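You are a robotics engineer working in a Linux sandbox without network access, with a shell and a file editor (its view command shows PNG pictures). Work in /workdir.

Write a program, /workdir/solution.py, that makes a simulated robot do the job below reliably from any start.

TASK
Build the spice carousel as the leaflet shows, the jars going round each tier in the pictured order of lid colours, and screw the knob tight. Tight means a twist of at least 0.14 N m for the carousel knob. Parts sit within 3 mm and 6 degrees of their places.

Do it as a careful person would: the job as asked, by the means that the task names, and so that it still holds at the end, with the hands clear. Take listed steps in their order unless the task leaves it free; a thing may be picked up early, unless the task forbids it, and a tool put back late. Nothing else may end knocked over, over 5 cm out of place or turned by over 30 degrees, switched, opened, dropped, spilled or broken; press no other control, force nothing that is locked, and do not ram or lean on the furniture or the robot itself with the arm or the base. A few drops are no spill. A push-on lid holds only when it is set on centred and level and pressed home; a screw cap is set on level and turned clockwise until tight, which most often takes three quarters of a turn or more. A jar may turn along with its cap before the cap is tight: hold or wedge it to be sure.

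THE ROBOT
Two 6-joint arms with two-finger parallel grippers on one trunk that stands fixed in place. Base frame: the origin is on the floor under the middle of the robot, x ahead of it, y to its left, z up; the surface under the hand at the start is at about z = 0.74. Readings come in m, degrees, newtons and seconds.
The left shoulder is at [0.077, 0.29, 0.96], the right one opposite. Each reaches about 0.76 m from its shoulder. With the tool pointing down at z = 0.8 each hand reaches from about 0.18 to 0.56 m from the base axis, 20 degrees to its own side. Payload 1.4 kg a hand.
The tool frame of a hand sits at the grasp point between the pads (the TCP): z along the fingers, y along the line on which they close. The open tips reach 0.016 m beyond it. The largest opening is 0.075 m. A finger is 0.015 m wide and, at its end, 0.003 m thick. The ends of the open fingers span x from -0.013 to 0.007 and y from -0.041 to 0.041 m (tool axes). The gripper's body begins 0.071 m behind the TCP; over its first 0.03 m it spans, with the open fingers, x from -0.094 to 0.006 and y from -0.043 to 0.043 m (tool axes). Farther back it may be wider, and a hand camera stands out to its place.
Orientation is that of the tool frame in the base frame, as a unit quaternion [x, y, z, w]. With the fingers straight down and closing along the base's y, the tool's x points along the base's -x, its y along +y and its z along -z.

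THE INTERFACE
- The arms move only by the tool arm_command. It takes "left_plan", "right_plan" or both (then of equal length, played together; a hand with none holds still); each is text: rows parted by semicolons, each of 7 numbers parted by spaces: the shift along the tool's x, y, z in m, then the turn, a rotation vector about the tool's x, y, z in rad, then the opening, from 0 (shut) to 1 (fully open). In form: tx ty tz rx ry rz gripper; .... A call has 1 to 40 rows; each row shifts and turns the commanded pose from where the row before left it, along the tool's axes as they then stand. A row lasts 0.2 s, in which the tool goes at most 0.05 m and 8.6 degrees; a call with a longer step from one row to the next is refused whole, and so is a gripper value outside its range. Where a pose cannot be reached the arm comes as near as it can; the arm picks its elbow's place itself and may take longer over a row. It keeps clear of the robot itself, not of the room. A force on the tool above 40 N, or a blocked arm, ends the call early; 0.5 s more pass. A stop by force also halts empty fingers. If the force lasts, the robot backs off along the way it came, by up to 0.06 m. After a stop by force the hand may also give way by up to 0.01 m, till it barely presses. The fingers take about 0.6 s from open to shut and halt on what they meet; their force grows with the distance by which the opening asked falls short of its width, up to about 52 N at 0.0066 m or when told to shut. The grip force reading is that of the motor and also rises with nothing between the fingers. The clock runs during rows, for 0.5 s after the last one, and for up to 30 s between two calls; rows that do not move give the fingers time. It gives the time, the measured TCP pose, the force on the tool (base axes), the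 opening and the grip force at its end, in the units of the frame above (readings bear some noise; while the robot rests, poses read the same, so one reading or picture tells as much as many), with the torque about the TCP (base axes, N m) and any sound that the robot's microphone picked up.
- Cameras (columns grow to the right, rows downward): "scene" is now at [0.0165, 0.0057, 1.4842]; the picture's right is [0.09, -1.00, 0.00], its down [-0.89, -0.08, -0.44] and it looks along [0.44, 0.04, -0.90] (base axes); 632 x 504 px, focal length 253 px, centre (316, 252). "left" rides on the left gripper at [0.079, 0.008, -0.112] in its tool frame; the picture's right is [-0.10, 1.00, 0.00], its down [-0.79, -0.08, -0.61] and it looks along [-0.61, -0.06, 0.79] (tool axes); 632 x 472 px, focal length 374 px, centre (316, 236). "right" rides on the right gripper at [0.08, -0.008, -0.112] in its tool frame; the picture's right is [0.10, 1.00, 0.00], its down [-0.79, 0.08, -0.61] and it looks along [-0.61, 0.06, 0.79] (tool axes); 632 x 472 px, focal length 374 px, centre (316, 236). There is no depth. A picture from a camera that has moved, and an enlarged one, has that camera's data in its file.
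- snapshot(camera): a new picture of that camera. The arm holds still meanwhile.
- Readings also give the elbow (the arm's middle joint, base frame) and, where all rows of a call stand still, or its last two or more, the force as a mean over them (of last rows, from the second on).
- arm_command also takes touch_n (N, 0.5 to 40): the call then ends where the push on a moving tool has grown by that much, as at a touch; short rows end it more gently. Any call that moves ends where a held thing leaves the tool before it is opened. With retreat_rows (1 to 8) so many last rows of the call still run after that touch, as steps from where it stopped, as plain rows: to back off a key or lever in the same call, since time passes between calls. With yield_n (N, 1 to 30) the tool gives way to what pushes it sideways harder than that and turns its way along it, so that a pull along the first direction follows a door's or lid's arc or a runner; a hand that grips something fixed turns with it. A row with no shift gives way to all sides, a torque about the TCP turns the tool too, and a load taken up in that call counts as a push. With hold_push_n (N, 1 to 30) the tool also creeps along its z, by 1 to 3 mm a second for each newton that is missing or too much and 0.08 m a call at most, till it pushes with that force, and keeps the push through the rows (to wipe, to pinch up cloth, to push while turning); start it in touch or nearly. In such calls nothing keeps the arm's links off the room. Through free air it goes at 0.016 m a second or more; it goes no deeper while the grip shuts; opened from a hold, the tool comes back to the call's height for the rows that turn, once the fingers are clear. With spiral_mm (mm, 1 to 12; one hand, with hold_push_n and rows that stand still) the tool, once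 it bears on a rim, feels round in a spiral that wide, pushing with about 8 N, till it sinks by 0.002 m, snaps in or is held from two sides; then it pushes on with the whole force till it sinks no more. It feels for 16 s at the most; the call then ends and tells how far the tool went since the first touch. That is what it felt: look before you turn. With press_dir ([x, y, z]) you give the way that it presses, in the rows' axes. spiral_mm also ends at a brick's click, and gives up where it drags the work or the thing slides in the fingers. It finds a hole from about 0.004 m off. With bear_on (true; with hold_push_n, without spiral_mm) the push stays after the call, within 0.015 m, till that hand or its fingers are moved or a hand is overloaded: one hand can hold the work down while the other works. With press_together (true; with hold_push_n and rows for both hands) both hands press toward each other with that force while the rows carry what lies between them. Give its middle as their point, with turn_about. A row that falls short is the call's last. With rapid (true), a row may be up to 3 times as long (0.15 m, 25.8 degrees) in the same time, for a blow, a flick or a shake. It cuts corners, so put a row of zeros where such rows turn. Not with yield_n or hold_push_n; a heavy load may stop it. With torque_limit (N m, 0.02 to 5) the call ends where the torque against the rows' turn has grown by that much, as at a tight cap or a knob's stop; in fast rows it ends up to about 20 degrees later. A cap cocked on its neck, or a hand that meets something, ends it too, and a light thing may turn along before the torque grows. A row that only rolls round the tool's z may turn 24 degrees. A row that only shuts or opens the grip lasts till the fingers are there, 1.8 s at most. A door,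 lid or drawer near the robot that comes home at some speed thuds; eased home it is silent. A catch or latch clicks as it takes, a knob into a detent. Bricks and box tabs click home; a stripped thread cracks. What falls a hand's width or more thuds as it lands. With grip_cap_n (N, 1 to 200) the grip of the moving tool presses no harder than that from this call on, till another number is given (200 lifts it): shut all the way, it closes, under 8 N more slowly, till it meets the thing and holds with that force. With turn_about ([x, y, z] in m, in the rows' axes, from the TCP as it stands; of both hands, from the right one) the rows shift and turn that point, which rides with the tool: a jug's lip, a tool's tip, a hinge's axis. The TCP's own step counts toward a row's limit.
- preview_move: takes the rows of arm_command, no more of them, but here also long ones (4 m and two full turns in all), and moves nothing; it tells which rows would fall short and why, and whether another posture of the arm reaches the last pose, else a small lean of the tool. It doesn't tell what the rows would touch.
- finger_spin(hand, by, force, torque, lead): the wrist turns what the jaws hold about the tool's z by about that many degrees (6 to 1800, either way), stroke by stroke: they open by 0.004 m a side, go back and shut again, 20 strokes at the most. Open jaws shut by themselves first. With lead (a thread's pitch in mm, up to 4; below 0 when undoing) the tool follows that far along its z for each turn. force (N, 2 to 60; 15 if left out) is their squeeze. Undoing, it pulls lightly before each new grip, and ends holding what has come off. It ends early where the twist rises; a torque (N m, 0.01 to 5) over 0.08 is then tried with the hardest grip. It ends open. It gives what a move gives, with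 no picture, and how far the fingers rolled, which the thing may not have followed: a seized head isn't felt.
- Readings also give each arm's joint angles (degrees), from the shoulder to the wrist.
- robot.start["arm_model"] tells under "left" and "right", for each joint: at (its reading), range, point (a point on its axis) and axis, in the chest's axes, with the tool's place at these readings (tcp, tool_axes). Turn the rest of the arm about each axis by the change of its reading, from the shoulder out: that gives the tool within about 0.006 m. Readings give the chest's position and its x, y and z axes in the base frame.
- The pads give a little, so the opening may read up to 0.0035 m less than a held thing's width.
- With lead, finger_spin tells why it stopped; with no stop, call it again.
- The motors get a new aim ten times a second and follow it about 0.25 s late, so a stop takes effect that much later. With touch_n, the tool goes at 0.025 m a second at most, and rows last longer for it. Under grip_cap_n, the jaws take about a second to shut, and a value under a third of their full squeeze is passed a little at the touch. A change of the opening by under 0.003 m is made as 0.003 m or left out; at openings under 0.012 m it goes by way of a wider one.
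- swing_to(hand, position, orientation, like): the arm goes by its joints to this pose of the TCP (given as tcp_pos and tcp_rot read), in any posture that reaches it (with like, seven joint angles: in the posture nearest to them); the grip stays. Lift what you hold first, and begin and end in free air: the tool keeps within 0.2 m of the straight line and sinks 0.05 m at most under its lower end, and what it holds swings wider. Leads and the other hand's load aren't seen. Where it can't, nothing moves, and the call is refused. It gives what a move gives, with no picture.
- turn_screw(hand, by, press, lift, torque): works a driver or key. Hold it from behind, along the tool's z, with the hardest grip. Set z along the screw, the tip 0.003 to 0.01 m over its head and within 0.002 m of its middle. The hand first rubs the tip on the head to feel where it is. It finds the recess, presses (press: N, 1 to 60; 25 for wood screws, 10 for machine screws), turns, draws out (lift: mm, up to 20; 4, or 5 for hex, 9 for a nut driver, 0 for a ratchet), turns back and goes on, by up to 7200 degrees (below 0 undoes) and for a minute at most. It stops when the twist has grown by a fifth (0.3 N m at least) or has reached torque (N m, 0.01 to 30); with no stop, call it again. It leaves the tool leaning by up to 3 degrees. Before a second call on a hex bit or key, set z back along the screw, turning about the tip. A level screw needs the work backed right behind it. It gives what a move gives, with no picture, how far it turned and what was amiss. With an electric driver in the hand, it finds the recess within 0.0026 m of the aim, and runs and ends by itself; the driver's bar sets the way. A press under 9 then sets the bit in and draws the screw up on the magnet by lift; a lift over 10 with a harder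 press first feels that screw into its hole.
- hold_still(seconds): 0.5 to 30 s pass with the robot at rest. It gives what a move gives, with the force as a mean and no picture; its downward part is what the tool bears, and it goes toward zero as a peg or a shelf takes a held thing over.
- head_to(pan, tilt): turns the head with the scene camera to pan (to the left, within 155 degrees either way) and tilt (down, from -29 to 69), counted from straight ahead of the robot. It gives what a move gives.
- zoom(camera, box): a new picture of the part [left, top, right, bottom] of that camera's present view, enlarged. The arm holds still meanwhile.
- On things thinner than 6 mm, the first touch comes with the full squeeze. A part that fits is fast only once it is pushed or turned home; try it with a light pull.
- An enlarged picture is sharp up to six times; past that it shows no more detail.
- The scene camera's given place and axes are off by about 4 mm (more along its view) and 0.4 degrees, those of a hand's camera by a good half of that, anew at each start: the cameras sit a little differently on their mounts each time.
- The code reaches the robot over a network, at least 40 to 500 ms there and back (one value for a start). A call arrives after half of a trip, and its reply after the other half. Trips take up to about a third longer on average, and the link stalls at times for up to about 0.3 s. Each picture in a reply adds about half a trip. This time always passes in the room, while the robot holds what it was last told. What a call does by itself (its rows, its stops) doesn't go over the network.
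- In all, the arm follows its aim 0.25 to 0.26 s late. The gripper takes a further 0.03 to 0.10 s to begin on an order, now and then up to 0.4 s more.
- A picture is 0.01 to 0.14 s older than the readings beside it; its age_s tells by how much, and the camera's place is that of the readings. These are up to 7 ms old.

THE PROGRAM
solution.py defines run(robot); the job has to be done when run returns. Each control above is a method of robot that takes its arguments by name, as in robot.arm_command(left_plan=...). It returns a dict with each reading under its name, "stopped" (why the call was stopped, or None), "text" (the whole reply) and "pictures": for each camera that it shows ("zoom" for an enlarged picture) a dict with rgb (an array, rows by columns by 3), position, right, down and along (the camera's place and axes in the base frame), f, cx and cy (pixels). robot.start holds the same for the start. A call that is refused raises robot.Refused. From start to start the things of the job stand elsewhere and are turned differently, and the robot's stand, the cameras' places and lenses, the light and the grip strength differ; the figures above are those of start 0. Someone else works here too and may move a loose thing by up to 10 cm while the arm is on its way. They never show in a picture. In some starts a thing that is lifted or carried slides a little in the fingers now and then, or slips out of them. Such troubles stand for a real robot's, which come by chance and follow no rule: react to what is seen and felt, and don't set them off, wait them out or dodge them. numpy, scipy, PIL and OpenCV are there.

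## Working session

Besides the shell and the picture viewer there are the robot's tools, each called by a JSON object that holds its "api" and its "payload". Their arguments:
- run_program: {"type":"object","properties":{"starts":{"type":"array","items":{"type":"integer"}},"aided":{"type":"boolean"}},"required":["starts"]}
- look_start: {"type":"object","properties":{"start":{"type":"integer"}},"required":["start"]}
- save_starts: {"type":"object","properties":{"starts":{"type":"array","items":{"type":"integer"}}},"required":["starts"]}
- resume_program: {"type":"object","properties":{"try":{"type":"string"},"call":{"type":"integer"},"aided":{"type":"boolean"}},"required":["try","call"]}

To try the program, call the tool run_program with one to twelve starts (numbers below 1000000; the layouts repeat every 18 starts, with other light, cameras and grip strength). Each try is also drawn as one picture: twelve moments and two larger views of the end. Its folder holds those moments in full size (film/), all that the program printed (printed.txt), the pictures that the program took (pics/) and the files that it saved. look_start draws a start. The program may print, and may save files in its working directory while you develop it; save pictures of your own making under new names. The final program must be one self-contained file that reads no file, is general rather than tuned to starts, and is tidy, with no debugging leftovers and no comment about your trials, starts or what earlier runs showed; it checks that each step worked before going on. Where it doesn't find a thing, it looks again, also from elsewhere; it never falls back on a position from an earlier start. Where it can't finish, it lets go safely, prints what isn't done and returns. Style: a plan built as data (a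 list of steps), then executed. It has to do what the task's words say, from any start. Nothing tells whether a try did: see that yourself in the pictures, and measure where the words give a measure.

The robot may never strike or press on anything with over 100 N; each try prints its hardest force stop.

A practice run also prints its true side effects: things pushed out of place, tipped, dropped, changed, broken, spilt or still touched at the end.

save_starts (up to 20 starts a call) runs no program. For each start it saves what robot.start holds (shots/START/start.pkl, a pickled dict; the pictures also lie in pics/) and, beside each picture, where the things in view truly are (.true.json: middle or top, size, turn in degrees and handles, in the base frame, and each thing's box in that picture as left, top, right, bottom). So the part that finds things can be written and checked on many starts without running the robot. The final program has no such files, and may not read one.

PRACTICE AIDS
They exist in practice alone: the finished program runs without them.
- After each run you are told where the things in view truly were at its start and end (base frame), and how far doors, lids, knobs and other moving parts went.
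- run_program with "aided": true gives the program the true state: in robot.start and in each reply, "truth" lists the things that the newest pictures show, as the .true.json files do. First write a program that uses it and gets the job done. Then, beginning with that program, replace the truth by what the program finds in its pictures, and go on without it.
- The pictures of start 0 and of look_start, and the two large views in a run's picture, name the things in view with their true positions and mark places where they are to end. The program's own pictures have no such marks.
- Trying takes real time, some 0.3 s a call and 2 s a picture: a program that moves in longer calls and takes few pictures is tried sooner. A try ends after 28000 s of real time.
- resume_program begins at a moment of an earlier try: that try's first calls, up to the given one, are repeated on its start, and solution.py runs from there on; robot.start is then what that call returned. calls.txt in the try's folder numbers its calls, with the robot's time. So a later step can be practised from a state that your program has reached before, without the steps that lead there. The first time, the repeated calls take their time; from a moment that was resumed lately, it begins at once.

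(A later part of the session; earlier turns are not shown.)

```bash
cd /workdir && ls && wc -l prog/* dev/* && cat prog/00_head.py prog/10_geometry.py prog/20_shapes.py
```

```text
__pycache__
build.sh
dev
exp
lib.py
mont.py
pics
prog
rec.py
runs
shots
solution.py
src
start0
t1.py
t10.py
t11.py
t12.py
t13.py
t14.py
t15.py
t16.py
t17.py
t2.py
t20.py
t21.py
t22.py
t23.py
t24.py
t25.py
t26.py
t27.py
t3.py
t4.py
t5.py
t6.py
t7.py
t8.py
t9.py
   28 prog/00_head.py
  139 prog/10_geometry.py
  187 prog/20_shapes.py
  167 prog/30_world.py
  246 prog/40_vision.py
   87 prog/45_scene.py
  107 prog/50_planning.py
  115 prog/60_arm.py
  294 prog/70_skills.py
    7 prog/80_run.py
   89 dev/spy.py
    7 dev/x1.py
   22 dev/x2.py
   36 dev/x3.py
 1531 total
"""Build the spice carousel of the leaflet.

The scene camera finds the parts. Each later picture refines one joint estimate of the parts'
poses, the cameras' mounts and the arms' own errors, by fitting the parts' outlines to its edges.
Every grip is chosen against a model of all that stands around, and every step is looked at
before the next one begins. Lengths are in metres and angles in radians, unless noted.
"""
from collections import namedtuple

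import cv2
import numpy as np
from scipy.linalg import block_diag
from scipy.ndimage import maximum_filter
from scipy.spatial import ConvexHull
from scipy.spatial.transform import Rotation

# The leaflet's steps; the jars are named by their lids, clockwise as seen from above.
PLAN = [
    ("thread", "collar"),
    ("thread", "turntable"),
    *[("load", lid) for lid in ("white", "black", "brown", "yellow", "orange", "red")],
    ("thread", "spacer"),
    ("thread", "turntable"),
    ("thread", "collar"),
    ("screw", "knob"),
    *[("load", lid) for lid in ("grey", "pink", "purple", "blue", "teal", "green")],
]


# ---------------------------------------------------------------------------- geometry

MM = 0.001
DEG = np.pi / 180
X, Y, Z = np.eye(3)
inverse = np.linalg.inv
norm = np.linalg.norm
outer = np.multiply.outer


def pose(place=(0, 0, 0), turn=(0, 0, 0)):
    """4 x 4 transforms from places and rotation vectors."""
    place, turn = np.broadcast_arrays(np.asarray(place, float), np.asarray(turn, float))
    frame = np.zeros(place.shape[:-1] + (4, 4))
    rotation = Rotation.from_rotvec(turn.reshape(-1, 3).copy()).as_matrix()
    frame[..., :3, :3] = rotation.reshape(place.shape + (3,))
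    frame[..., :3, 3] = place
    frame[..., 3, 3] = 1
    return frame


def place_of(frame):
    return frame[..., :3, 3]


def turn_of(frame):
    return Rotation.from_matrix(frame[..., :3, :3]).as_rotvec()


def carry(frame, points):
    """Points given in a frame, in that frame's parent."""
    return points @ frame[..., :3, :3].swapaxes(-1, -2) + frame[..., None, :3, 3]


def twisted(frame, twist):
    """A frame shifted by twist[:3] and turned about its own origin by twist[3:]."""
    return pose(place_of(frame) + twist[..., :3], twist[..., 3:]) @ pose(-place_of(frame)) @ frame


def raised(frame, height):
    return pose(outer(height, Z)) @ frame


def circle(count):
    angles = np.arange(count) * 2 * np.pi / count
    return outer(np.cos(angles), X) + outer(np.sin(angles), Y)


def grid(*axes):
    return np.stack(np.meshgrid(*axes, indexing="ij"), -1).reshape(-1, len(axes))


class Rods:
    """Solid cylinders, each a row of: one end (3), the other end (3), the radius."""

    def __init__(self, rows):
        self.rows = np.reshape(rows, (-1, 7))
        self.start, self.radius = self.rows[:, :3], self.rows[:, 6]
        span = self.rows[:, 3:6] - self.start
        self.length = norm(span, axis=1)
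        self.axis = span / self.length[:, None]

    def moved(self, frame):
        ends = carry(frame, self.rows[:, :6].reshape(-1, 3)).reshape(-1, 6)
        return Rods(np.c_[ends, self.radius])

    def _split(self, points):
        """Each point's height along each rod, and its squared distance from the axis."""
        along = points @ self.axis.T - (self.start * self.axis).sum(1)
        whole = (points**2).sum(1)[:, None] - 2 * points @ self.start.T + (self.start**2).sum(1)
        return along, np.maximum(whole - along**2, 0)

    def distance(self, points):
        along, across = self._split(points)
        side = np.sqrt(across) - self.radius
        end = np.maximum(-along, along - self.length)
        gaps = np.where((side > 0) & (end > 0), np.hypot(side, end), np.maximum(side, end))
        return gaps.min(1, initial=1.0)

    def hides(self, points, eye, pad):
        ray = eye - points
        along, across = self._split(points)
        rise = ray @ self.axis.T + 1e-12
        square = (ray**2).sum(1)[:, None] - rise**2 + 1e-12
        mixed = (points * ray).sum(1)[:, None] - ray @ self.start.T - along * rise
        low, high = np.sort([(-pad - along) / rise, (self.length + pad - along) / rise], 0)
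        low = np.maximum(low, 2 * pad / norm(ray, axis=1)[:, None])
        high = np.minimum(high, 1)
        share = np.clip(-mixed / square, low, high)
        nearest = across + share * (2 * mixed + share * square)
        return ((high > low) & (nearest < (self.radius + pad) ** 2)).any(1)

    def skin(self):
        """Points on the rims and flanks."""
        rings = []
        for start, axis, length, radius in zip(self.start, self.axis, self.length, self.radius):
            across = np.linalg.svd(axis[None])[2][1:]
            ring = radius * circle(8 + int(radius / (4 * MM)))[:, :2] @ across
            rings += [start + h * axis + ring for h in np.linspace(0, length, 2 + int(length / 0.02))]
        return np.vstack(rings)


class Block:
    """A convex solid, kept as its faces' planes."""

    def __init__(self, planes):
        self.planes = planes

    @classmethod
    def around(cls, corners):
        return cls(np.unique(ConvexHull(corners).equations.round(7), axis=0))

    def moved(self, frame):
        return Block(self.planes @ inverse(frame))

    def distance(self, points):
        return (points @ self.planes[:, :3].T + self.planes[:, 3]).max(1)

    def hides(self, points, eye, pad):
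        ray = eye - points
        height = points @ self.planes[:, :3].T + self.planes[:, 3] - pad
        rise = ray @ self.planes[:, :3].T + 1e-12
        enter = np.where(rise < 0, -height / rise, 0).max(1)
        leave = np.where(rise > 0, -height / rise, 1).min(1)
        return np.maximum(enter, 0) < np.minimum(leave, 1)


def hull_skin(corners, step=9 * MM):
    """Points about a step apart on the convex hull of some corners."""
    points = [corners]
    for face in corners[ConvexHull(corners).simplices]:
        count = 2 + int(2 * np.ptp(face, axis=0).max() / step)
        shares = grid(*[np.linspace(0, 1, count)] * 2)
        points.append(face[0] + shares[shares.sum(1) < 1.001] @ (face[1:] - face[0]))
    points = np.vstack(points)
    kept = np.unique(np.rint(points / step), axis=0, return_index=True)[1]
    return np.vstack([corners, points[kept]])


# ---------------------------------------------------------------------------- the parts

TABLE = 0.74
RINGS = 57 * MM * circle(6) * (1, -1, 1)  # a turntable's jar rings, clockwise from above
RING_FLOOR, RING_TOP = 5.5 * MM, 17.6 * MM
POST_TOP, FOOT_TOP = 187 * MM, 18 * MM

# Colours are relative to the table's, which evens out light and camera.
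LIDS = {
    "white": (1.2, 1.24, 1.3), "black": (0.28, 0.27, 0.28), "brown": (0.65, 0.42, 0.32),
    "yellow": (1.2, 1.1, 0.22), "orange": (1.22, 0.71, 0.24), "red": (0.93, 0.26, 0.25),
    "grey": (0.8, 0.84, 0.93), "pink": (1.2, 0.8, 1.0), "purple": (0.61, 0.37, 0.88),
    "blue": (0.3, 0.51, 1.04), "teal": (0.23, 0.87, 0.92), "green": (0.35, 0.78, 0.38),
}
BRASS, OAK, WALNUT, IRON = (0.9, 0.66, 0.18), (0.75, 0.56, 0.3), (0.4, 0.27, 0.22), (0.25, 0.25, 0.26)
COLOURS = {"foot": IRON, "turntable": OAK, "collar": BRASS, "spacer": IRON, "knob": WALNUT, **LIDS}

Profile = namedtuple("Profile", "points creases axis_at")


def profile(points, creases=(), axis_at=(0, 0, 0)):
    """A turned surface from (radius, height) in mm; creases are corners that show from any side."""
    return Profile(np.array(points) * MM, creases, np.array(axis_at))


def rod(radius, bottom, top, axis_at=(0, 0, 0)):
    return np.r_[axis_at + bottom * MM * Z, axis_at + top * MM * Z, radius * MM]


class Shape:
    """A kind of part, standing on its origin; face, grip and tips are given in mm.

    face: height, an inner and the outer radius of the disc by which it is spotted from above
    grip: its width where it is held; tips: how far above its underside the fingers end
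    """

    def __init__(self, profiles, rods, face, grip=0, tips=0):
        self.profiles, self.rods = profiles, Rods(rods)
        self.face, self.grip, self.tips = np.array(face) * MM, grip * MM, tips * MM
        self.skin = self.rods.skin()
        self.height = max(part.points[:, 1].max() for part in profiles)
        self.radius = max(part.points[:, 0].max() for part in profiles)
        self.middle = outer([self.height / 2], Z)

    def outline(self, eye, step):
        """Points and tangents of the edges that it shows to an eye, all in its own frame."""
        points, tangents = [], []
        for corners, creases, axis_at in self.profiles:
            view = eye - axis_at
            runs = np.diff(corners, axis=0)
            level = runs[:, 1] * corners[:-1, 0] + runs[:, 0] * (view[2] - corners[:-1, 1])
            for i in range(1, len(runs)):
                radius, height = corners[i]
                around = circle(4 + int(2 * np.pi * radius / step))
                before, after = (runs[j, 1] * (around @ view) > level[j] for j in (i - 1, i))
                convex = runs[i - 1, 0] * runs[i, 1] > runs[i - 1, 1] * runs[i, 0]
                around = around[before | after if i in creases else (before != after) & convex]
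                points.append(axis_at + radius * around + height * Z)
                tangents.append(np.cross(Z, around))
            away = norm(view[:2])
            for j in np.flatnonzero(abs(level) < runs[:, 1] * away):
                count = round(norm(runs[j]) * away / norm(view) / step)
                radius, height = (corners[j] + outer((np.arange(count) + 0.5) / max(count, 1), runs[j])).T
                for sign in (1, -1):
                    angle = np.arctan2(view[1], view[0]) + sign * np.arccos(level[j] / (runs[j, 1] * away))
                    out = np.cos(angle) * X + np.sin(angle) * Y
                    points.append(axis_at + outer(radius, out) + outer(height, Z))
                    tangents.append(np.tile((runs[j, 0] * out + runs[j, 1] * Z) / norm(runs[j]), (count, 1)))
        return np.vstack(points), np.vstack(tangents)


SHAPES = {
    "jar": Shape(
        [profile([(0, 0), (17, 0), (19, 1.5), (19, 49), (17.5, 52), (19.6, 52), (19.6, 66.8), (18.4, 68), (0, 68)])],
        [rod(18.5, 1, 49), rod(19.1, 52.5, 67)], face=(68, 15, 19.5), grip=39.2, tips=42),
    "collar": Shape(
        [profile([(5.5, 0), (13.1, 0), (13.8, 0.7), (13.8, 11.3), (13.1, 12), (6.7, 12), (5.5, 10.8), (5.5, 0)])],
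        [rod(13.3, 0.5, 10.3)], face=(12, 10, 13.8), grip=27.6, tips=2.5),
    "spacer": Shape(
        [profile([(5.4, 0), (10.5, 0), (11.9, 1.2), (11.9, 48.8), (10.5, 50), (6.7, 50), (5.4, 48.8), (5.4, 0)])],
        [rod(11.4, 1, 48.3)], face=(50, 9, 11.9), grip=23.8, tips=30),
    "foot": Shape(
        [profile([(0, 0), (74, 0), (75.7, 2.8), (75.7, 8), (74.7, 9), (5, 9)]),
         profile([(5, 18), (5, 170), (4, 171), (4, 186), (3, 187), (0, 187)])],
        [rod(74.7, 2, 8.5), rod(14, 8.5, 17), rod(4.6, 17, 170), rod(3.5, 170, 186.4)], face=(9, 68, 75.7)),
    "turntable": Shape(
        [profile([(5.5, 0), (84.3, 0), (85, 0.7), (85, 4.6), (84.3, 5.3), (14, 5.3)]),
         profile([(14, 5.3), (14, 39.5), (13.5, 40), (5.5, 40), (5.5, 5.3)], creases=(3,))]
        + [profile([(24.8, 16), (24.8, 17.6), (20.8, 17), (20.8, 16)], (1, 2), ring) for ring in RINGS],
        [rod(84.2, 0.5, 4.8), rod(13.5, 5, 39.3)] + [rod(24.3, 5, 16.4, ring) for ring in RINGS],
        face=(5, 79, 85), grip=28, tips=20),
    "knob": Shape(
        [profile([(0, 0), (11, 0), (11.6, 0.6), (11.6, 13.4), (8.5, 21), (8, 28), (15.5, 33.5), (15.5, 49),
                  (11, 53), (0, 54)], creases=(3,))],
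        [rod(11.1, 0.5, 13.4), rod(7.5, 13.4, 34), rod(15, 34, 49)], face=(53, 10, 15.5), grip=31, tips=30),
}
KNOB_LYING = pose((-0.027, 0, 0.0115), 83.5 * DEG * Y)  # the knob on its side, head towards +x

# The leaflet's board about the middle of its lower edge, and some of its drawings (y, z, colour).
LEAN = pose(turn=30.7 * DEG * Y)
LEAFLET = Block.around(np.vstack([carry(LEAN, grid((0, 0.01), (-0.215, 0.215), (0, 0.303))),
                                  grid((0.17,), (-0.215, 0.215), (0,))]))
DRAWINGS = [(0.154, 0.207, IRON), (0.052, 0.2, (0.75, 0.75, 0.78)), (-0.05, 0.222, OAK),
            (-0.126, 0.068, LIDS["purple"]), (-0.146, 0.056, LIDS["blue"]), (-0.146, 0.033, LIDS["teal"]),
            (-0.126, 0.022, LIDS["green"]), (-0.106, 0.033, LIDS["grey"]), (-0.106, 0.056, LIDS["pink"])]


# ---------------------------------------------------------------------------- the robot

SIDES = {"left": 1, "right": -1}
LINKS = np.array([(0, 0, 0), (0.02, 0, 0), (0, 0, 0.264), (0.245, 0, 0.06), (0, 0, -0.074), (0, 0, 0)])
AXES = np.array([Z, Y, Y, Y, X, Z])
FLANGE = pose((-0.044, 0, -0.1663), np.pi * Y)
LOWEST = np.array([-148, -88, -88, -178, -88, -118]) * DEG
HIGHEST = np.array([148, 118, 85, -2, 88, 118]) * DEG
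MASSES = np.array([0, 1.2, 1.0, 0.8, 0, 0.9])
MASS_CENTRES = np.array([(0, 0, 0), (0, 0, 0.13), (0.12, 0, 0.03), (0, 0, -0.04), (0, 0, 0), (0, 0, -0.06)])
LIMBS = ((1, 2, 0.05), (2, 3, 0.055), (3, 4, 0.06))  # from joint, to joint, radius
FULL_OPENING = 75 * MM
ROOM = 0.64  # how far the arms may go to either side
PLATE = Block.around(grid((-0.12, 0.164), (-0.43, 0.43), (0.79, 0.862)))
PLATE_EDGE = np.array([[(0.1626, -0.25, 0.86), (0.1626, 0.25, 0.86)]])
PLINTHS = Rods([(0.06, y, 0.85, 0.06, y, 1.0, 0.06) for y in (-0.3, 0.3)] + [(-0.03, 0, 0.85, -0.03, 0, 1.5, 0.045)])

# Corners of the right gripper's convex pieces in the tool frame, shut.
PAD = 8 * MM * Z  # the point between the pads that goes on a part's axis
FINGER = [np.vstack([grid((-9, 7), (0, 3), (16,)), grid((-47, 7), (0, 22), (-48,))]) * MM,
          np.vstack([grid((-47, 7), (0, 22), (-48,)), grid((-94, 7), (0, 26), (-60, -72))]) * MM]
FINGER_EDGES = np.array([[(6.9, 2.6, 12), (6.9, 6.1, -8)], [(6.9, 7.4, -14), (6.9, 20, -44)],
                         [(-18.2, 0.3, 0), (-48.1, 1.7, -36)]]) * MM
PALM = [grid((-94, 7), (-43, 43), (-63, -101)) * MM, grid((-76, -12), (-32, 32), (-101, -170)) * MM]
CAMERA = [grid((70, 100), (-21, 6), (-108, -135)) * MM, grid((-12, 70), (-16, 10), (-116, -128)) * MM]


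def chain(base, joints):
    """The frames of the six joints and of the tool."""
    frames = [base]
    for link, axis, angle in zip(LINKS, AXES, np.moveaxis(joints, -1, 0)):
        frames.append(frames[-1] @ pose(link, outer(angle, axis)))
    return np.stack(frames[1:] + [frames[-1] @ FLANGE], -3)


def joint_axes(frames):
    return np.einsum("...jab,jb->...ja", frames[..., :6, :3, :3], AXES)


def joint_twists(frames):
    """How the tool moves with each joint, as columns (velocity at the base's origin, turn)."""
    axes = joint_axes(frames)
    return np.hstack([np.cross(place_of(frames[:6]), axes), axes]).T


def gravity_torques(frames):
    centres = carry(frames[..., :6, :, :], MASS_CENTRES[:, None])[..., 0, :]
    beyond = np.triu(np.ones((6, 6))) * MASSES
    moments = beyond @ centres - beyond.sum(1)[:, None] * place_of(frames[..., :6, :, :])
    return (np.cross(moments, -9.8 * Z) * joint_axes(frames)).sum(-1)


def solve_joints(base, tool):
    """The joints that put the tool at a pose; NaN where it is out of reach."""
    wrist = inverse(base) @ tool @ inverse(FLANGE)
    x, y, z = np.moveaxis(place_of(wrist), -1, 0)
    swing = np.arctan2(y, x)
    local = pose(turn=outer(-swing, Z)) @ wrist
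    pitch = np.arctan2(local[..., 0, 2], local[..., 2, 2])
    out = np.hypot(x, y) - LINKS[1, 0] - LINKS[4, 2] * np.sin(pitch)
    up = z - LINKS[4, 2] * np.cos(pitch)
    upper, fore = norm(LINKS[2:4], axis=1)
    cosine = (out**2 + up**2 - upper**2 - fore**2) / (2 * upper * fore)
    bend = np.arccos(np.where(abs(cosine) < 1, cosine, np.nan))
    shoulder = np.arctan2(out, up) - np.arctan2(fore * np.sin(bend), upper + fore * cosine)
    elbow = bend - np.arctan2(LINKS[3, 0], LINKS[3, 2])
    return np.stack([swing, shoulder, elbow, pitch - shoulder - elbow, -np.arcsin(local[..., 1, 2]),
                     np.arctan2(local[..., 1, 0], local[..., 1, 1])], -1)


def slack(joints):
    """How far the nearest joint is from its limit; negative where there is no such posture."""
    return np.nan_to_num(np.minimum(joints - LOWEST, HIGHEST - joints), nan=-1).min(-1)


def tool_turn(heading, tilt):
    """The tool pointing down, its camera behind it as seen along the heading, then tilted ahead."""
    return pose(turn=outer(heading, Z)) @ pose(turn=outer(np.pi - tilt, Y))
```

```bash
cd /workdir && cat prog/30_world.py prog/40_vision.py
```

```text
# ---------------------------------------------------------------------------- what is believed

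def spread(shift, turn):
    """Standard deviations of a pose from mm and degrees, each one number or three."""
    return np.r_[np.broadcast_to(shift, 3) * MM, np.broadcast_to(turn, 3) * DEG]


class Belief:
    """A Kalman filter over the errors of all poses."""

    def __init__(self):
        self.mean, self.cov = np.zeros(0), np.zeros((0, 0))

    def add(self, deviations):
        slots = len(self.mean) + np.arange(len(deviations))
        self.mean = np.r_[self.mean, 0 * deviations]
        self.cov = block_diag(self.cov, np.diag(deviations**2))
        return slots

    def forget(self, slots, deviations):
        self.mean[slots] = self.cov[slots] = self.cov[:, slots] = 0
        self.loosen(slots, deviations)

    def loosen(self, slots, deviations):
        self.cov[slots, slots] += deviations**2

    def update(self, motion, weight, pull, shrink=True):
        """Take in a measurement of motion @ state, given in information form."""
        mixed = self.cov @ motion.T
        gain = mixed @ inverse(np.eye(6) + weight @ motion @ mixed)
        self.mean += gain @ pull
        if shrink:
            cov = self.cov - gain @ weight @ mixed.T
            self.cov = (cov + cov.T) / 2


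class Body:
    """Something with an uncertain pose on its parent; without a parent, in the base frame."""

    def __init__(self, belief, parent, local, deviations):
        self.belief, self.parent, self.rest = belief, parent, local
        self.slots = belief.add(deviations)

    def attach(self, parent, local, deviations):
        self.parent, self.rest = parent, local
        self.belief.forget(self.slots, deviations)

    def loosen(self, deviations):
        self.belief.loosen(self.slots, deviations)

    def local(self):
        return twisted(self.rest, self.belief.mean[self.slots])

    def pose(self):
        return self.parent.pose() @ self.local() if self.parent else self.local()

    def motion(self):
        """How it moves with each state, as columns (velocity at the base's origin, turn)."""
        columns = self.parent.motion() if self.parent else np.zeros((6, len(self.belief.mean)))
        axes = self.parent.pose()[:3, :3] if self.parent else np.eye(3)
        columns[:3, self.slots[:3]] = columns[3:, self.slots[3:]] = axes
        columns[:3, self.slots[3:]] = np.cross(place_of(self.pose()), axes.T).T
        return columns


def motion_at(point, columns):
    """The same columns with the velocity taken at a point."""
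    return np.vstack([columns[:3] + np.cross(columns[3:].T, point).T, columns[3:]])


ON_TABLE = spread((20, 20, 0.1), (0.02, 0.02, 6))


class Part(Body):
    """A part of the carousel; it is known once a picture has shown where it is."""

    def __init__(self, belief, name):
        super().__init__(belief, None, pose(), ON_TABLE)
        self.name, self.known = name, False
        self.shape = SHAPES["jar" if name in LIDS else name]
        self.colour, self.size = np.array(COLOURS[name]), self.shape.radius

    def rods(self):
        return self.shape.rods.moved(self.pose())

    def middle(self):
        return carry(self.pose(), self.shape.middle)

    def upright(self):
        return self.pose()[2, 2] > 0.7

    def outline(self, view, frame):
        """Points and tangents of the edges that a view would show of the part at a pose."""
        eye = place_of(inverse(frame) @ view.frame)
        points, tangents = self.shape.outline(eye, max(4 * norm(eye) / view.focal, 1.5 * MM))
        shown = view.shows(carry(frame, points), self)
        shown[shown] = ~self.shape.rods.hides(points[shown], eye, 0)
        return carry(frame, points[shown]), tangents[shown] @ frame[:3, :3].T


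class Marks(Body):
    """Straight edges of the robot itself, which tell how a camera sits."""

    def __init__(self, belief, parent, lines):
        middle = lines.mean((0, 1))
        super().__init__(belief, parent, pose(middle), np.zeros(6))
        self.size = abs(lines - middle).max()
        self.points = np.linspace(lines[:, 0], lines[:, 1], 20).reshape(-1, 3) - middle
        self.tangents = np.tile(lines[:, 1] - lines[:, 0], (20, 1))

    def outline(self, view, frame):
        return carry(frame, self.points), self.tangents @ frame[:3, :3].T


class Hand:
    """An arm's true posture: its motors' readings plus offsets, sag under load and play."""

    OFFSETS = np.array([1, 1, 1, 2.5, 2, 3]) * DEG
    SAG = np.array([0, 0.05, 0.07, 0.4, 0.5, 0]) * DEG  # for each N m
    PLAY = np.array([0.12, 0.06, 0.06, 0.1, 0.12, 0.12]) * DEG

    def __init__(self, belief, side):
        self.belief, self.side, self.sign = belief, side, SIDES[side]
        self.base = pose((0.06, 0.3 * self.sign, 0.96))
        self.stand = Body(belief, None, self.base, spread((7, 7, 2), 0.5))
        self.offsets, self.sag, self.play = (belief.add(d) for d in (self.OFFSETS, self.SAG, self.PLAY))
        self.joints, self.opening = np.zeros(6), FULL_OPENING
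        edges = FINGER_EDGES + FULL_OPENING / 2 * Y
        self.fingers = Marks(belief, self, np.vstack([edges, edges * (1, -1, 1)]))
        pieces = [(corners * (1, side, 1), side) for corners in FINGER for side in (1, -1)]
        pieces += [(corners * (1, -self.sign, 1), 0) for corners in PALM + CAMERA]
        self.pieces = [(Block.around(corners), hull_skin(corners), side) for corners, side in pieces]

    def errors(self, joints):
        mean = self.belief.mean
        return mean[self.offsets] + mean[self.play] + mean[self.sag] * gravity_torques(chain(self.base, joints))

    def frames(self, joints):
        return chain(self.stand.pose(), joints + self.errors(joints))

    def solve(self, tool):
        """The readings at which the tool truly is at a pose."""
        joints = solve_joints(self.stand.pose(), tool)
        return joints - self.errors(np.nan_to_num(joints))

    def pose(self):
        return self.frames(self.joints)[6]

    def motion(self):
        frames, columns = self.frames(self.joints), self.stand.motion()
        columns[:, self.offsets] = columns[:, self.play] = twists = joint_twists(frames)
        columns[:, self.sag] = twists * gravity_torques(frames)
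        return columns

    def blocks(self):
        """The gripper's pieces where they are now; the last two are the camera and its stalk."""
        tool = self.pose()
        return [block.moved(tool @ pose(side * self.opening / 2 * Y)) for block, _, side in self.pieces]

    def limbs(self):
        places = place_of(self.frames(self.joints))
        return Rods([np.r_[places[a], places[b], radius] for a, b, radius in LIMBS])

    def skin(self, opening):
        return np.vstack([points + side * opening / 2 * Y for _, points, side in self.pieces])


# ---------------------------------------------------------------------------- pictures

WORKSPACE = ((0.14, 0.80), (-0.64, 0.64))
CELL = 2 * MM
EDGE_BIAS = 0.15 * MM
SEEN = 0.6  # the share of its outline that a part has to show
Fit = namedtuple("Fit", "grade count frame motion weight pull")


def camera_pose(picture):
    axes = np.column_stack([picture["right"], picture["down"], picture["along"]])
    return pose(picture["position"], Rotation.from_matrix(axes).as_rotvec())


def likeness(colours, wanted):
    """From 0 to 1; lenient on brightness, strict on hue."""
    ratio = np.log((colours + 0.1) / (np.asarray(wanted, np.float32) + 0.1))
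    light = ratio.mean(-1, keepdims=True)
    return np.exp(-((ratio - light) ** 2).sum(-1) / 0.08 - light[..., 0] ** 2 / 0.2)


def contrast(one, other):
    """From 0 to 1, for colours relative to the table's."""
    step = one - other
    light = step.mean(-1, keepdims=True)
    size = np.sqrt(light[..., 0] ** 2 + 2 * ((step - light) ** 2).mean(-1)) / ((one + other).mean(-1) / 2 + 0.25)
    return size / (size + 0.05)


def best_sample(score, cov, count, random):
    """The draw from a normal distribution that scores best, found by narrowing in on it."""
    values, vectors = np.linalg.eigh(cov)
    root = vectors * np.sqrt(np.maximum(values, 0))
    best = np.zeros(len(cov))
    for width in (1.5, 0.6, 0.25, 0.1):
        draws = np.vstack([best, best + width * random.standard_normal((count, len(cov)))])
        best = draws[(score(draws @ root.T) - 0.002 * (draws**2).sum(1)).argmax()]
    return root @ best


class View:
    """A picture, the camera that took it and the world that it shows."""

    def __init__(self, world, camera, picture):
        self.world, self.camera, self.focal = world, camera, float(picture["f"])
        self.centre = np.array([picture["cx"], picture["cy"]]) - 0.5
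        self.image = cv2.GaussianBlur(np.asarray(picture["rgb"], np.float32), (0, 0), 0.7)
        self.screens = world.screens(camera)
        self.refresh()
        table = grid(*[np.arange(*span, 0.015) for span in WORKSPACE], (TABLE,))
        colours = self.colours(table[self.shows(table)])
        self.image /= np.median(colours if len(colours) > 20 else self.image.reshape(-1, 3), 0) + 1

    def refresh(self):
        self.frame = self.camera.pose()
        self.eye = place_of(self.frame)

    def project(self, points):
        local = (points - self.eye) @ self.frame[:3, :3]
        return self.centre + self.focal * local[..., :2] / np.maximum(local[..., 2:], 1e-4)

    def sample(self, pixels):
        """The colours at an array of pixels; black outside the picture."""
        if not pixels.size:
            return np.zeros(pixels.shape[:-1] + (3,))
        sheet = np.atleast_3d(pixels.clip(-9, 9999).astype(np.float32)).reshape(len(pixels), -1, 2)
        return cv2.remap(self.image, sheet, None, cv2.INTER_LINEAR).reshape(pixels.shape[:-1] + (3,))

    def colours(self, points):
        return self.sample(self.project(points))

    def shows(self, points, ignored=None):
        """Which points lie in the picture with nothing in front of them."""
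        pixels = self.project(points)
        shown = ((pixels > 6) & (pixels < np.array(self.image.shape[1::-1]) - 7)).all(1)
        if shown.any():
            for solid in self.screens + [self.world.rods(but=[ignored])]:
                shown[shown] = ~solid.hides(points[shown], self.eye, 2 * MM)
        return shown

    def edges(self, parts, twist):
        """The outlines in view of parts that twist about the first one: pixels, normals, slopes."""
        pivot = twisted(parts[0].pose(), twist)
        outlines = [part.outline(self, pivot @ inverse(parts[0].pose()) @ part.pose()) for part in parts]
        points, tangents = map(np.vstack, zip(*outlines))
        pixels = self.project(points)
        normals = (self.project(points + 0.1 * MM * tangents) - pixels)[:, ::-1] * (1, -1)
        normals /= norm(normals, axis=1, keepdims=True) + 1e-12
        depth = (points - self.eye) @ self.frame[:3, 2]
        slope = np.c_[self.focal * normals, -(normals * (pixels - self.centre)).sum(1)] / depth[:, None]
        slope = slope @ self.frame[:3, :3].T
        return pixels, normals, np.c_[slope, np.cross(points - place_of(pivot), slope)]

    def across(self, pixels, normals, reach):
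        """The contrast at every half pixel along the normals, from -reach to reach."""
        steps = np.arange(-2 * reach - 2, 2 * reach + 3) / 2
        line = pixels[:, None] + steps[:, None] * normals[:, None]
        along = (normals[:, ::-1] * (1, -1))[:, None]
        colours = sum(self.sample(line + shift * along) for shift in (-1.5, 0, 1.5)) / 3
        return contrast(colours[:, 4:], colours[:, :-4])

    def fit(self, parts, widest=10):
        """Fit the outlines of parts, as one body, near where they are believed to be.

        The search spreads by widest pixels at most. Gives None if too little is in view.
        """
        frame = parts[0].pose()
        pixels, normals, slopes = self.edges(parts, np.zeros(6))
        if len(pixels) < 12:
            return None
        motion = motion_at(place_of(frame), parts[0].motion() - self.camera.motion())
        cov = motion @ self.world.belief.cov @ motion.T + np.diag(spread(0.15, 0.05) ** 2)
        doubt = np.sqrt(((slopes @ cov) * slopes).sum(1).mean())
        width = min(doubt, widest)
        reach = int(3 * width) + 3
        strength, rows = self.across(pixels, normals, reach), np.arange(len(pixels))
        strength = cv2.GaussianBlur(strength, (0, 1), 0.5 + width / 4)

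        def score(twists):
            steps = np.rint(2 * (twists @ slopes.T + reach)).astype(int)
            return strength[rows, steps.clip(0, 4 * reach)].mean(1)

        twist = best_sample(score, cov * (width / doubt) ** 2, 400, self.world.random)
        unit = np.hypot(0.7, 0.2 * MM * self.focal / norm(place_of(frame) - self.eye))
        for blurs in ((5, 4, 3, 2.5, 2), (2, 1.5, 1, 1)):
            pixels, normals, slopes = self.edges(parts, twist)
            if len(pixels) < 12:
                return None
            offsets, heights = peaks(self.across(pixels, normals, 8))
            offsets += (slopes @ twist)[:, None]
            for blur in np.minimum(blurs, 1 + width) * unit:
                weights = heights**2 * np.exp(-((offsets - (slopes @ twist)[:, None]) / blur) ** 2 / 2)
                found = np.take_along_axis(offsets, weights.argmax(1)[:, None], 1)[:, 0]
                weights = weights.max(1)
                trust = slopes.T * weights / (unit**2 * np.sqrt(weights.sum() + 1))
                weight, pull = trust @ slopes, trust @ found
                twist = np.linalg.solve(inverse(cov) + weight, pull)
        # An edge's own bias does not average out, and it tells most on distance and turn.
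        ray, bias = place_of(frame) - self.eye, EDGE_BIAS / parts[0].size
        floor = block_diag(EDGE_BIAS**2 * np.eye(3) + bias**2 * outer(ray, ray), bias**2 * np.eye(3))
        soft = inverse(np.eye(6) + weight @ floor)
        grade = np.minimum(weights / 0.2, 1).mean()
        return Fit(grade, len(pixels), twisted(frame, twist), motion, soft @ weight, soft @ pull)

    def accept(self, fit, shrink=True):
        self.world.belief.update(fit.motion, fit.weight, fit.pull, shrink)
        self.refresh()

    def calibrate(self, marks):
        fit = self.fit([marks])
        if fit.grade > SEEN:
            self.accept(fit)

    def doubt(self):
        """By how many pixels the camera's own uncertainty may shift the picture."""
        motion = motion_at(self.eye + 0.25 * self.frame[:3, 2], self.camera.motion() - self.world.foot.motion())[:3]
        return np.sqrt(np.trace(motion @ self.world.belief.cov @ motion.T)) * self.focal / 0.25

    def align(self):
        """Bring a hand's camera whose pose is still rough into line, by colours and then by edges."""
        parts = [part for part in self.world.known() if part.upright() and not part.parent]
        points = np.vstack([carry(part.pose(), face_points(part.shape)) for part in parts])
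        wanted = np.repeat([part.colour for part in parts], len(points) // len(parts), 0)
        motion = motion_at(self.eye, self.camera.motion())
        columns, rows = (np.arange(0, size, 8) for size in self.image.shape[1::-1])
        rays = carry(self.frame, 0.2 * grid((columns - self.centre[0]) / self.focal,
                                            (rows - self.centre[1]) / self.focal, (1,)))
        covered = np.any([block.hides(rays, self.eye, 2 * MM) for block in self.camera.parent.blocks()[:-2]], 0)
        free = np.pad(~covered.reshape(len(columns), len(rows)), 1)

        def score(twists):
            seen = self.project(carry(self.frame @ inverse(twisted(self.frame, twists)), points))
            cells = (seen / 8 + 1.5).clip(0, np.array(free.shape) - 1).astype(int)
            return ((likeness(self.sample(seen), wanted) - 0.3) * free[cells[..., 0], cells[..., 1]]).sum(1) / 20

        twist = best_sample(score, motion @ self.world.belief.cov @ motion.T, 4000, self.world.random)
        weight = np.diag(spread(0.1, 0.02) ** -2)
        self.accept(Fit(1, 0, None, motion, weight, weight @ twist), shrink=False)
        for widest in (6, 3):
            fit = self.fit(parts, widest)
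            if fit:
                self.accept(fit, shrink=False)

    def flat(self, height):
        """The picture laid on the workspace at some height."""
        xs, ys = (np.arange(*span, CELL) for span in WORKSPACE)
        return self.colours(grid(xs, ys, (TABLE + height,)).reshape(len(xs), len(ys), 3))

    def disc_spots(self, shape, colours):
        """For each colour, poses at which the picture shows such a top face, the likeliest first."""
        height, inner, rim = shape.face
        image = self.flat(height)
        insides = [slid(image, inner * way) for way in circle(12)]
        edge = sum(contrast(inside, slid(image, (rim + 3 * MM) * way)) ** 2
                   for inside, way in zip(insides, circle(12))) / 12
        mean = sum(insides) / 12
        even = 1 - sum(contrast(inside, mean) ** 2 for inside in insides) / 12
        return [[pose(place) for place, _ in summits(edge * even * likeness(mean, colour))] for colour in colours]

    def knob_spots(self):
        """Poses at which the picture shows a knob on its side."""
        image = self.flat(18 * MM)
        wood, brass = (cv2.blur(likeness(image, colour), (7, 7)) for colour in (WALNUT, BRASS))
        ways = circle(36)
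        scores = np.array([slid(wood, 0.014 * way) * slid(wood, 0.019 * way) * wood * slid(brass, -0.02 * way)
                           for way in ways])
        return [pose(place, scores[:, i, j].argmax() * 2 * np.pi / len(ways) * Z) @ KNOB_LYING
                for place, (i, j) in summits(scores.max(0))]

    def leaflet(self):
        """The pose of the leaflet's board, and how well its drawings match there."""
        points = carry(LEAN, np.array([(0, y, z) for y, z, _ in DRAWINGS]))
        best = (0, None)
        for heading in np.arange(-12, 13, 2) * DEG:
            for x in np.arange(0.45, 0.85, 3 * MM):
                frames = pose(grid((x,), np.arange(-0.3, 0.3, 3 * MM), (TABLE,)), heading * Z)
                scores = likeness(self.colours(carry(frames, points)), [c for *_, c in DRAWINGS]).mean(1)
                best = max(best, (scores.max(), frames[scores.argmax()]), key=lambda pair: pair[0])
        return best


def face_points(shape):
    return shape.face[0] * Z + shape.face[1] * circle(8)


def peaks(strength):
    """The sub-pixel offsets and the heights of the maxima of contrast rows; other heights are 0."""
    before, middle, after = strength[:, :-2], strength[:, 1:-1], strength[:, 2:]
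    top = (middle >= before) & (middle > after) & (middle > 0.2)
    steps = (np.arange(middle.shape[1]) - middle.shape[1] // 2) / 2
    return steps + top * (after - before) / 4 / np.maximum(2 * middle - before - after, 1e-6), top * middle


def slid(image, shift):
    """A workspace image in which each cell holds what lies a shift away from it."""
    matrix = np.array([(1, 0, -shift[1] / CELL), (0, 1, -shift[0] / CELL)])
    return cv2.warpAffine(image, matrix, image.shape[1::-1], borderMode=cv2.BORDER_REPLICATE)


def summits(scores, count=5):
    """The places and cells of a workspace image's highest local maxima."""
    cells = np.argwhere((scores == maximum_filter(scores, 11)) & (scores > 0.01))
    cells = cells[np.argsort(-scores[tuple(cells.T)])[:count]]
    return [(np.r_[np.array(WORKSPACE)[:, 0] + CELL * cell, TABLE], cell) for cell in cells]
```

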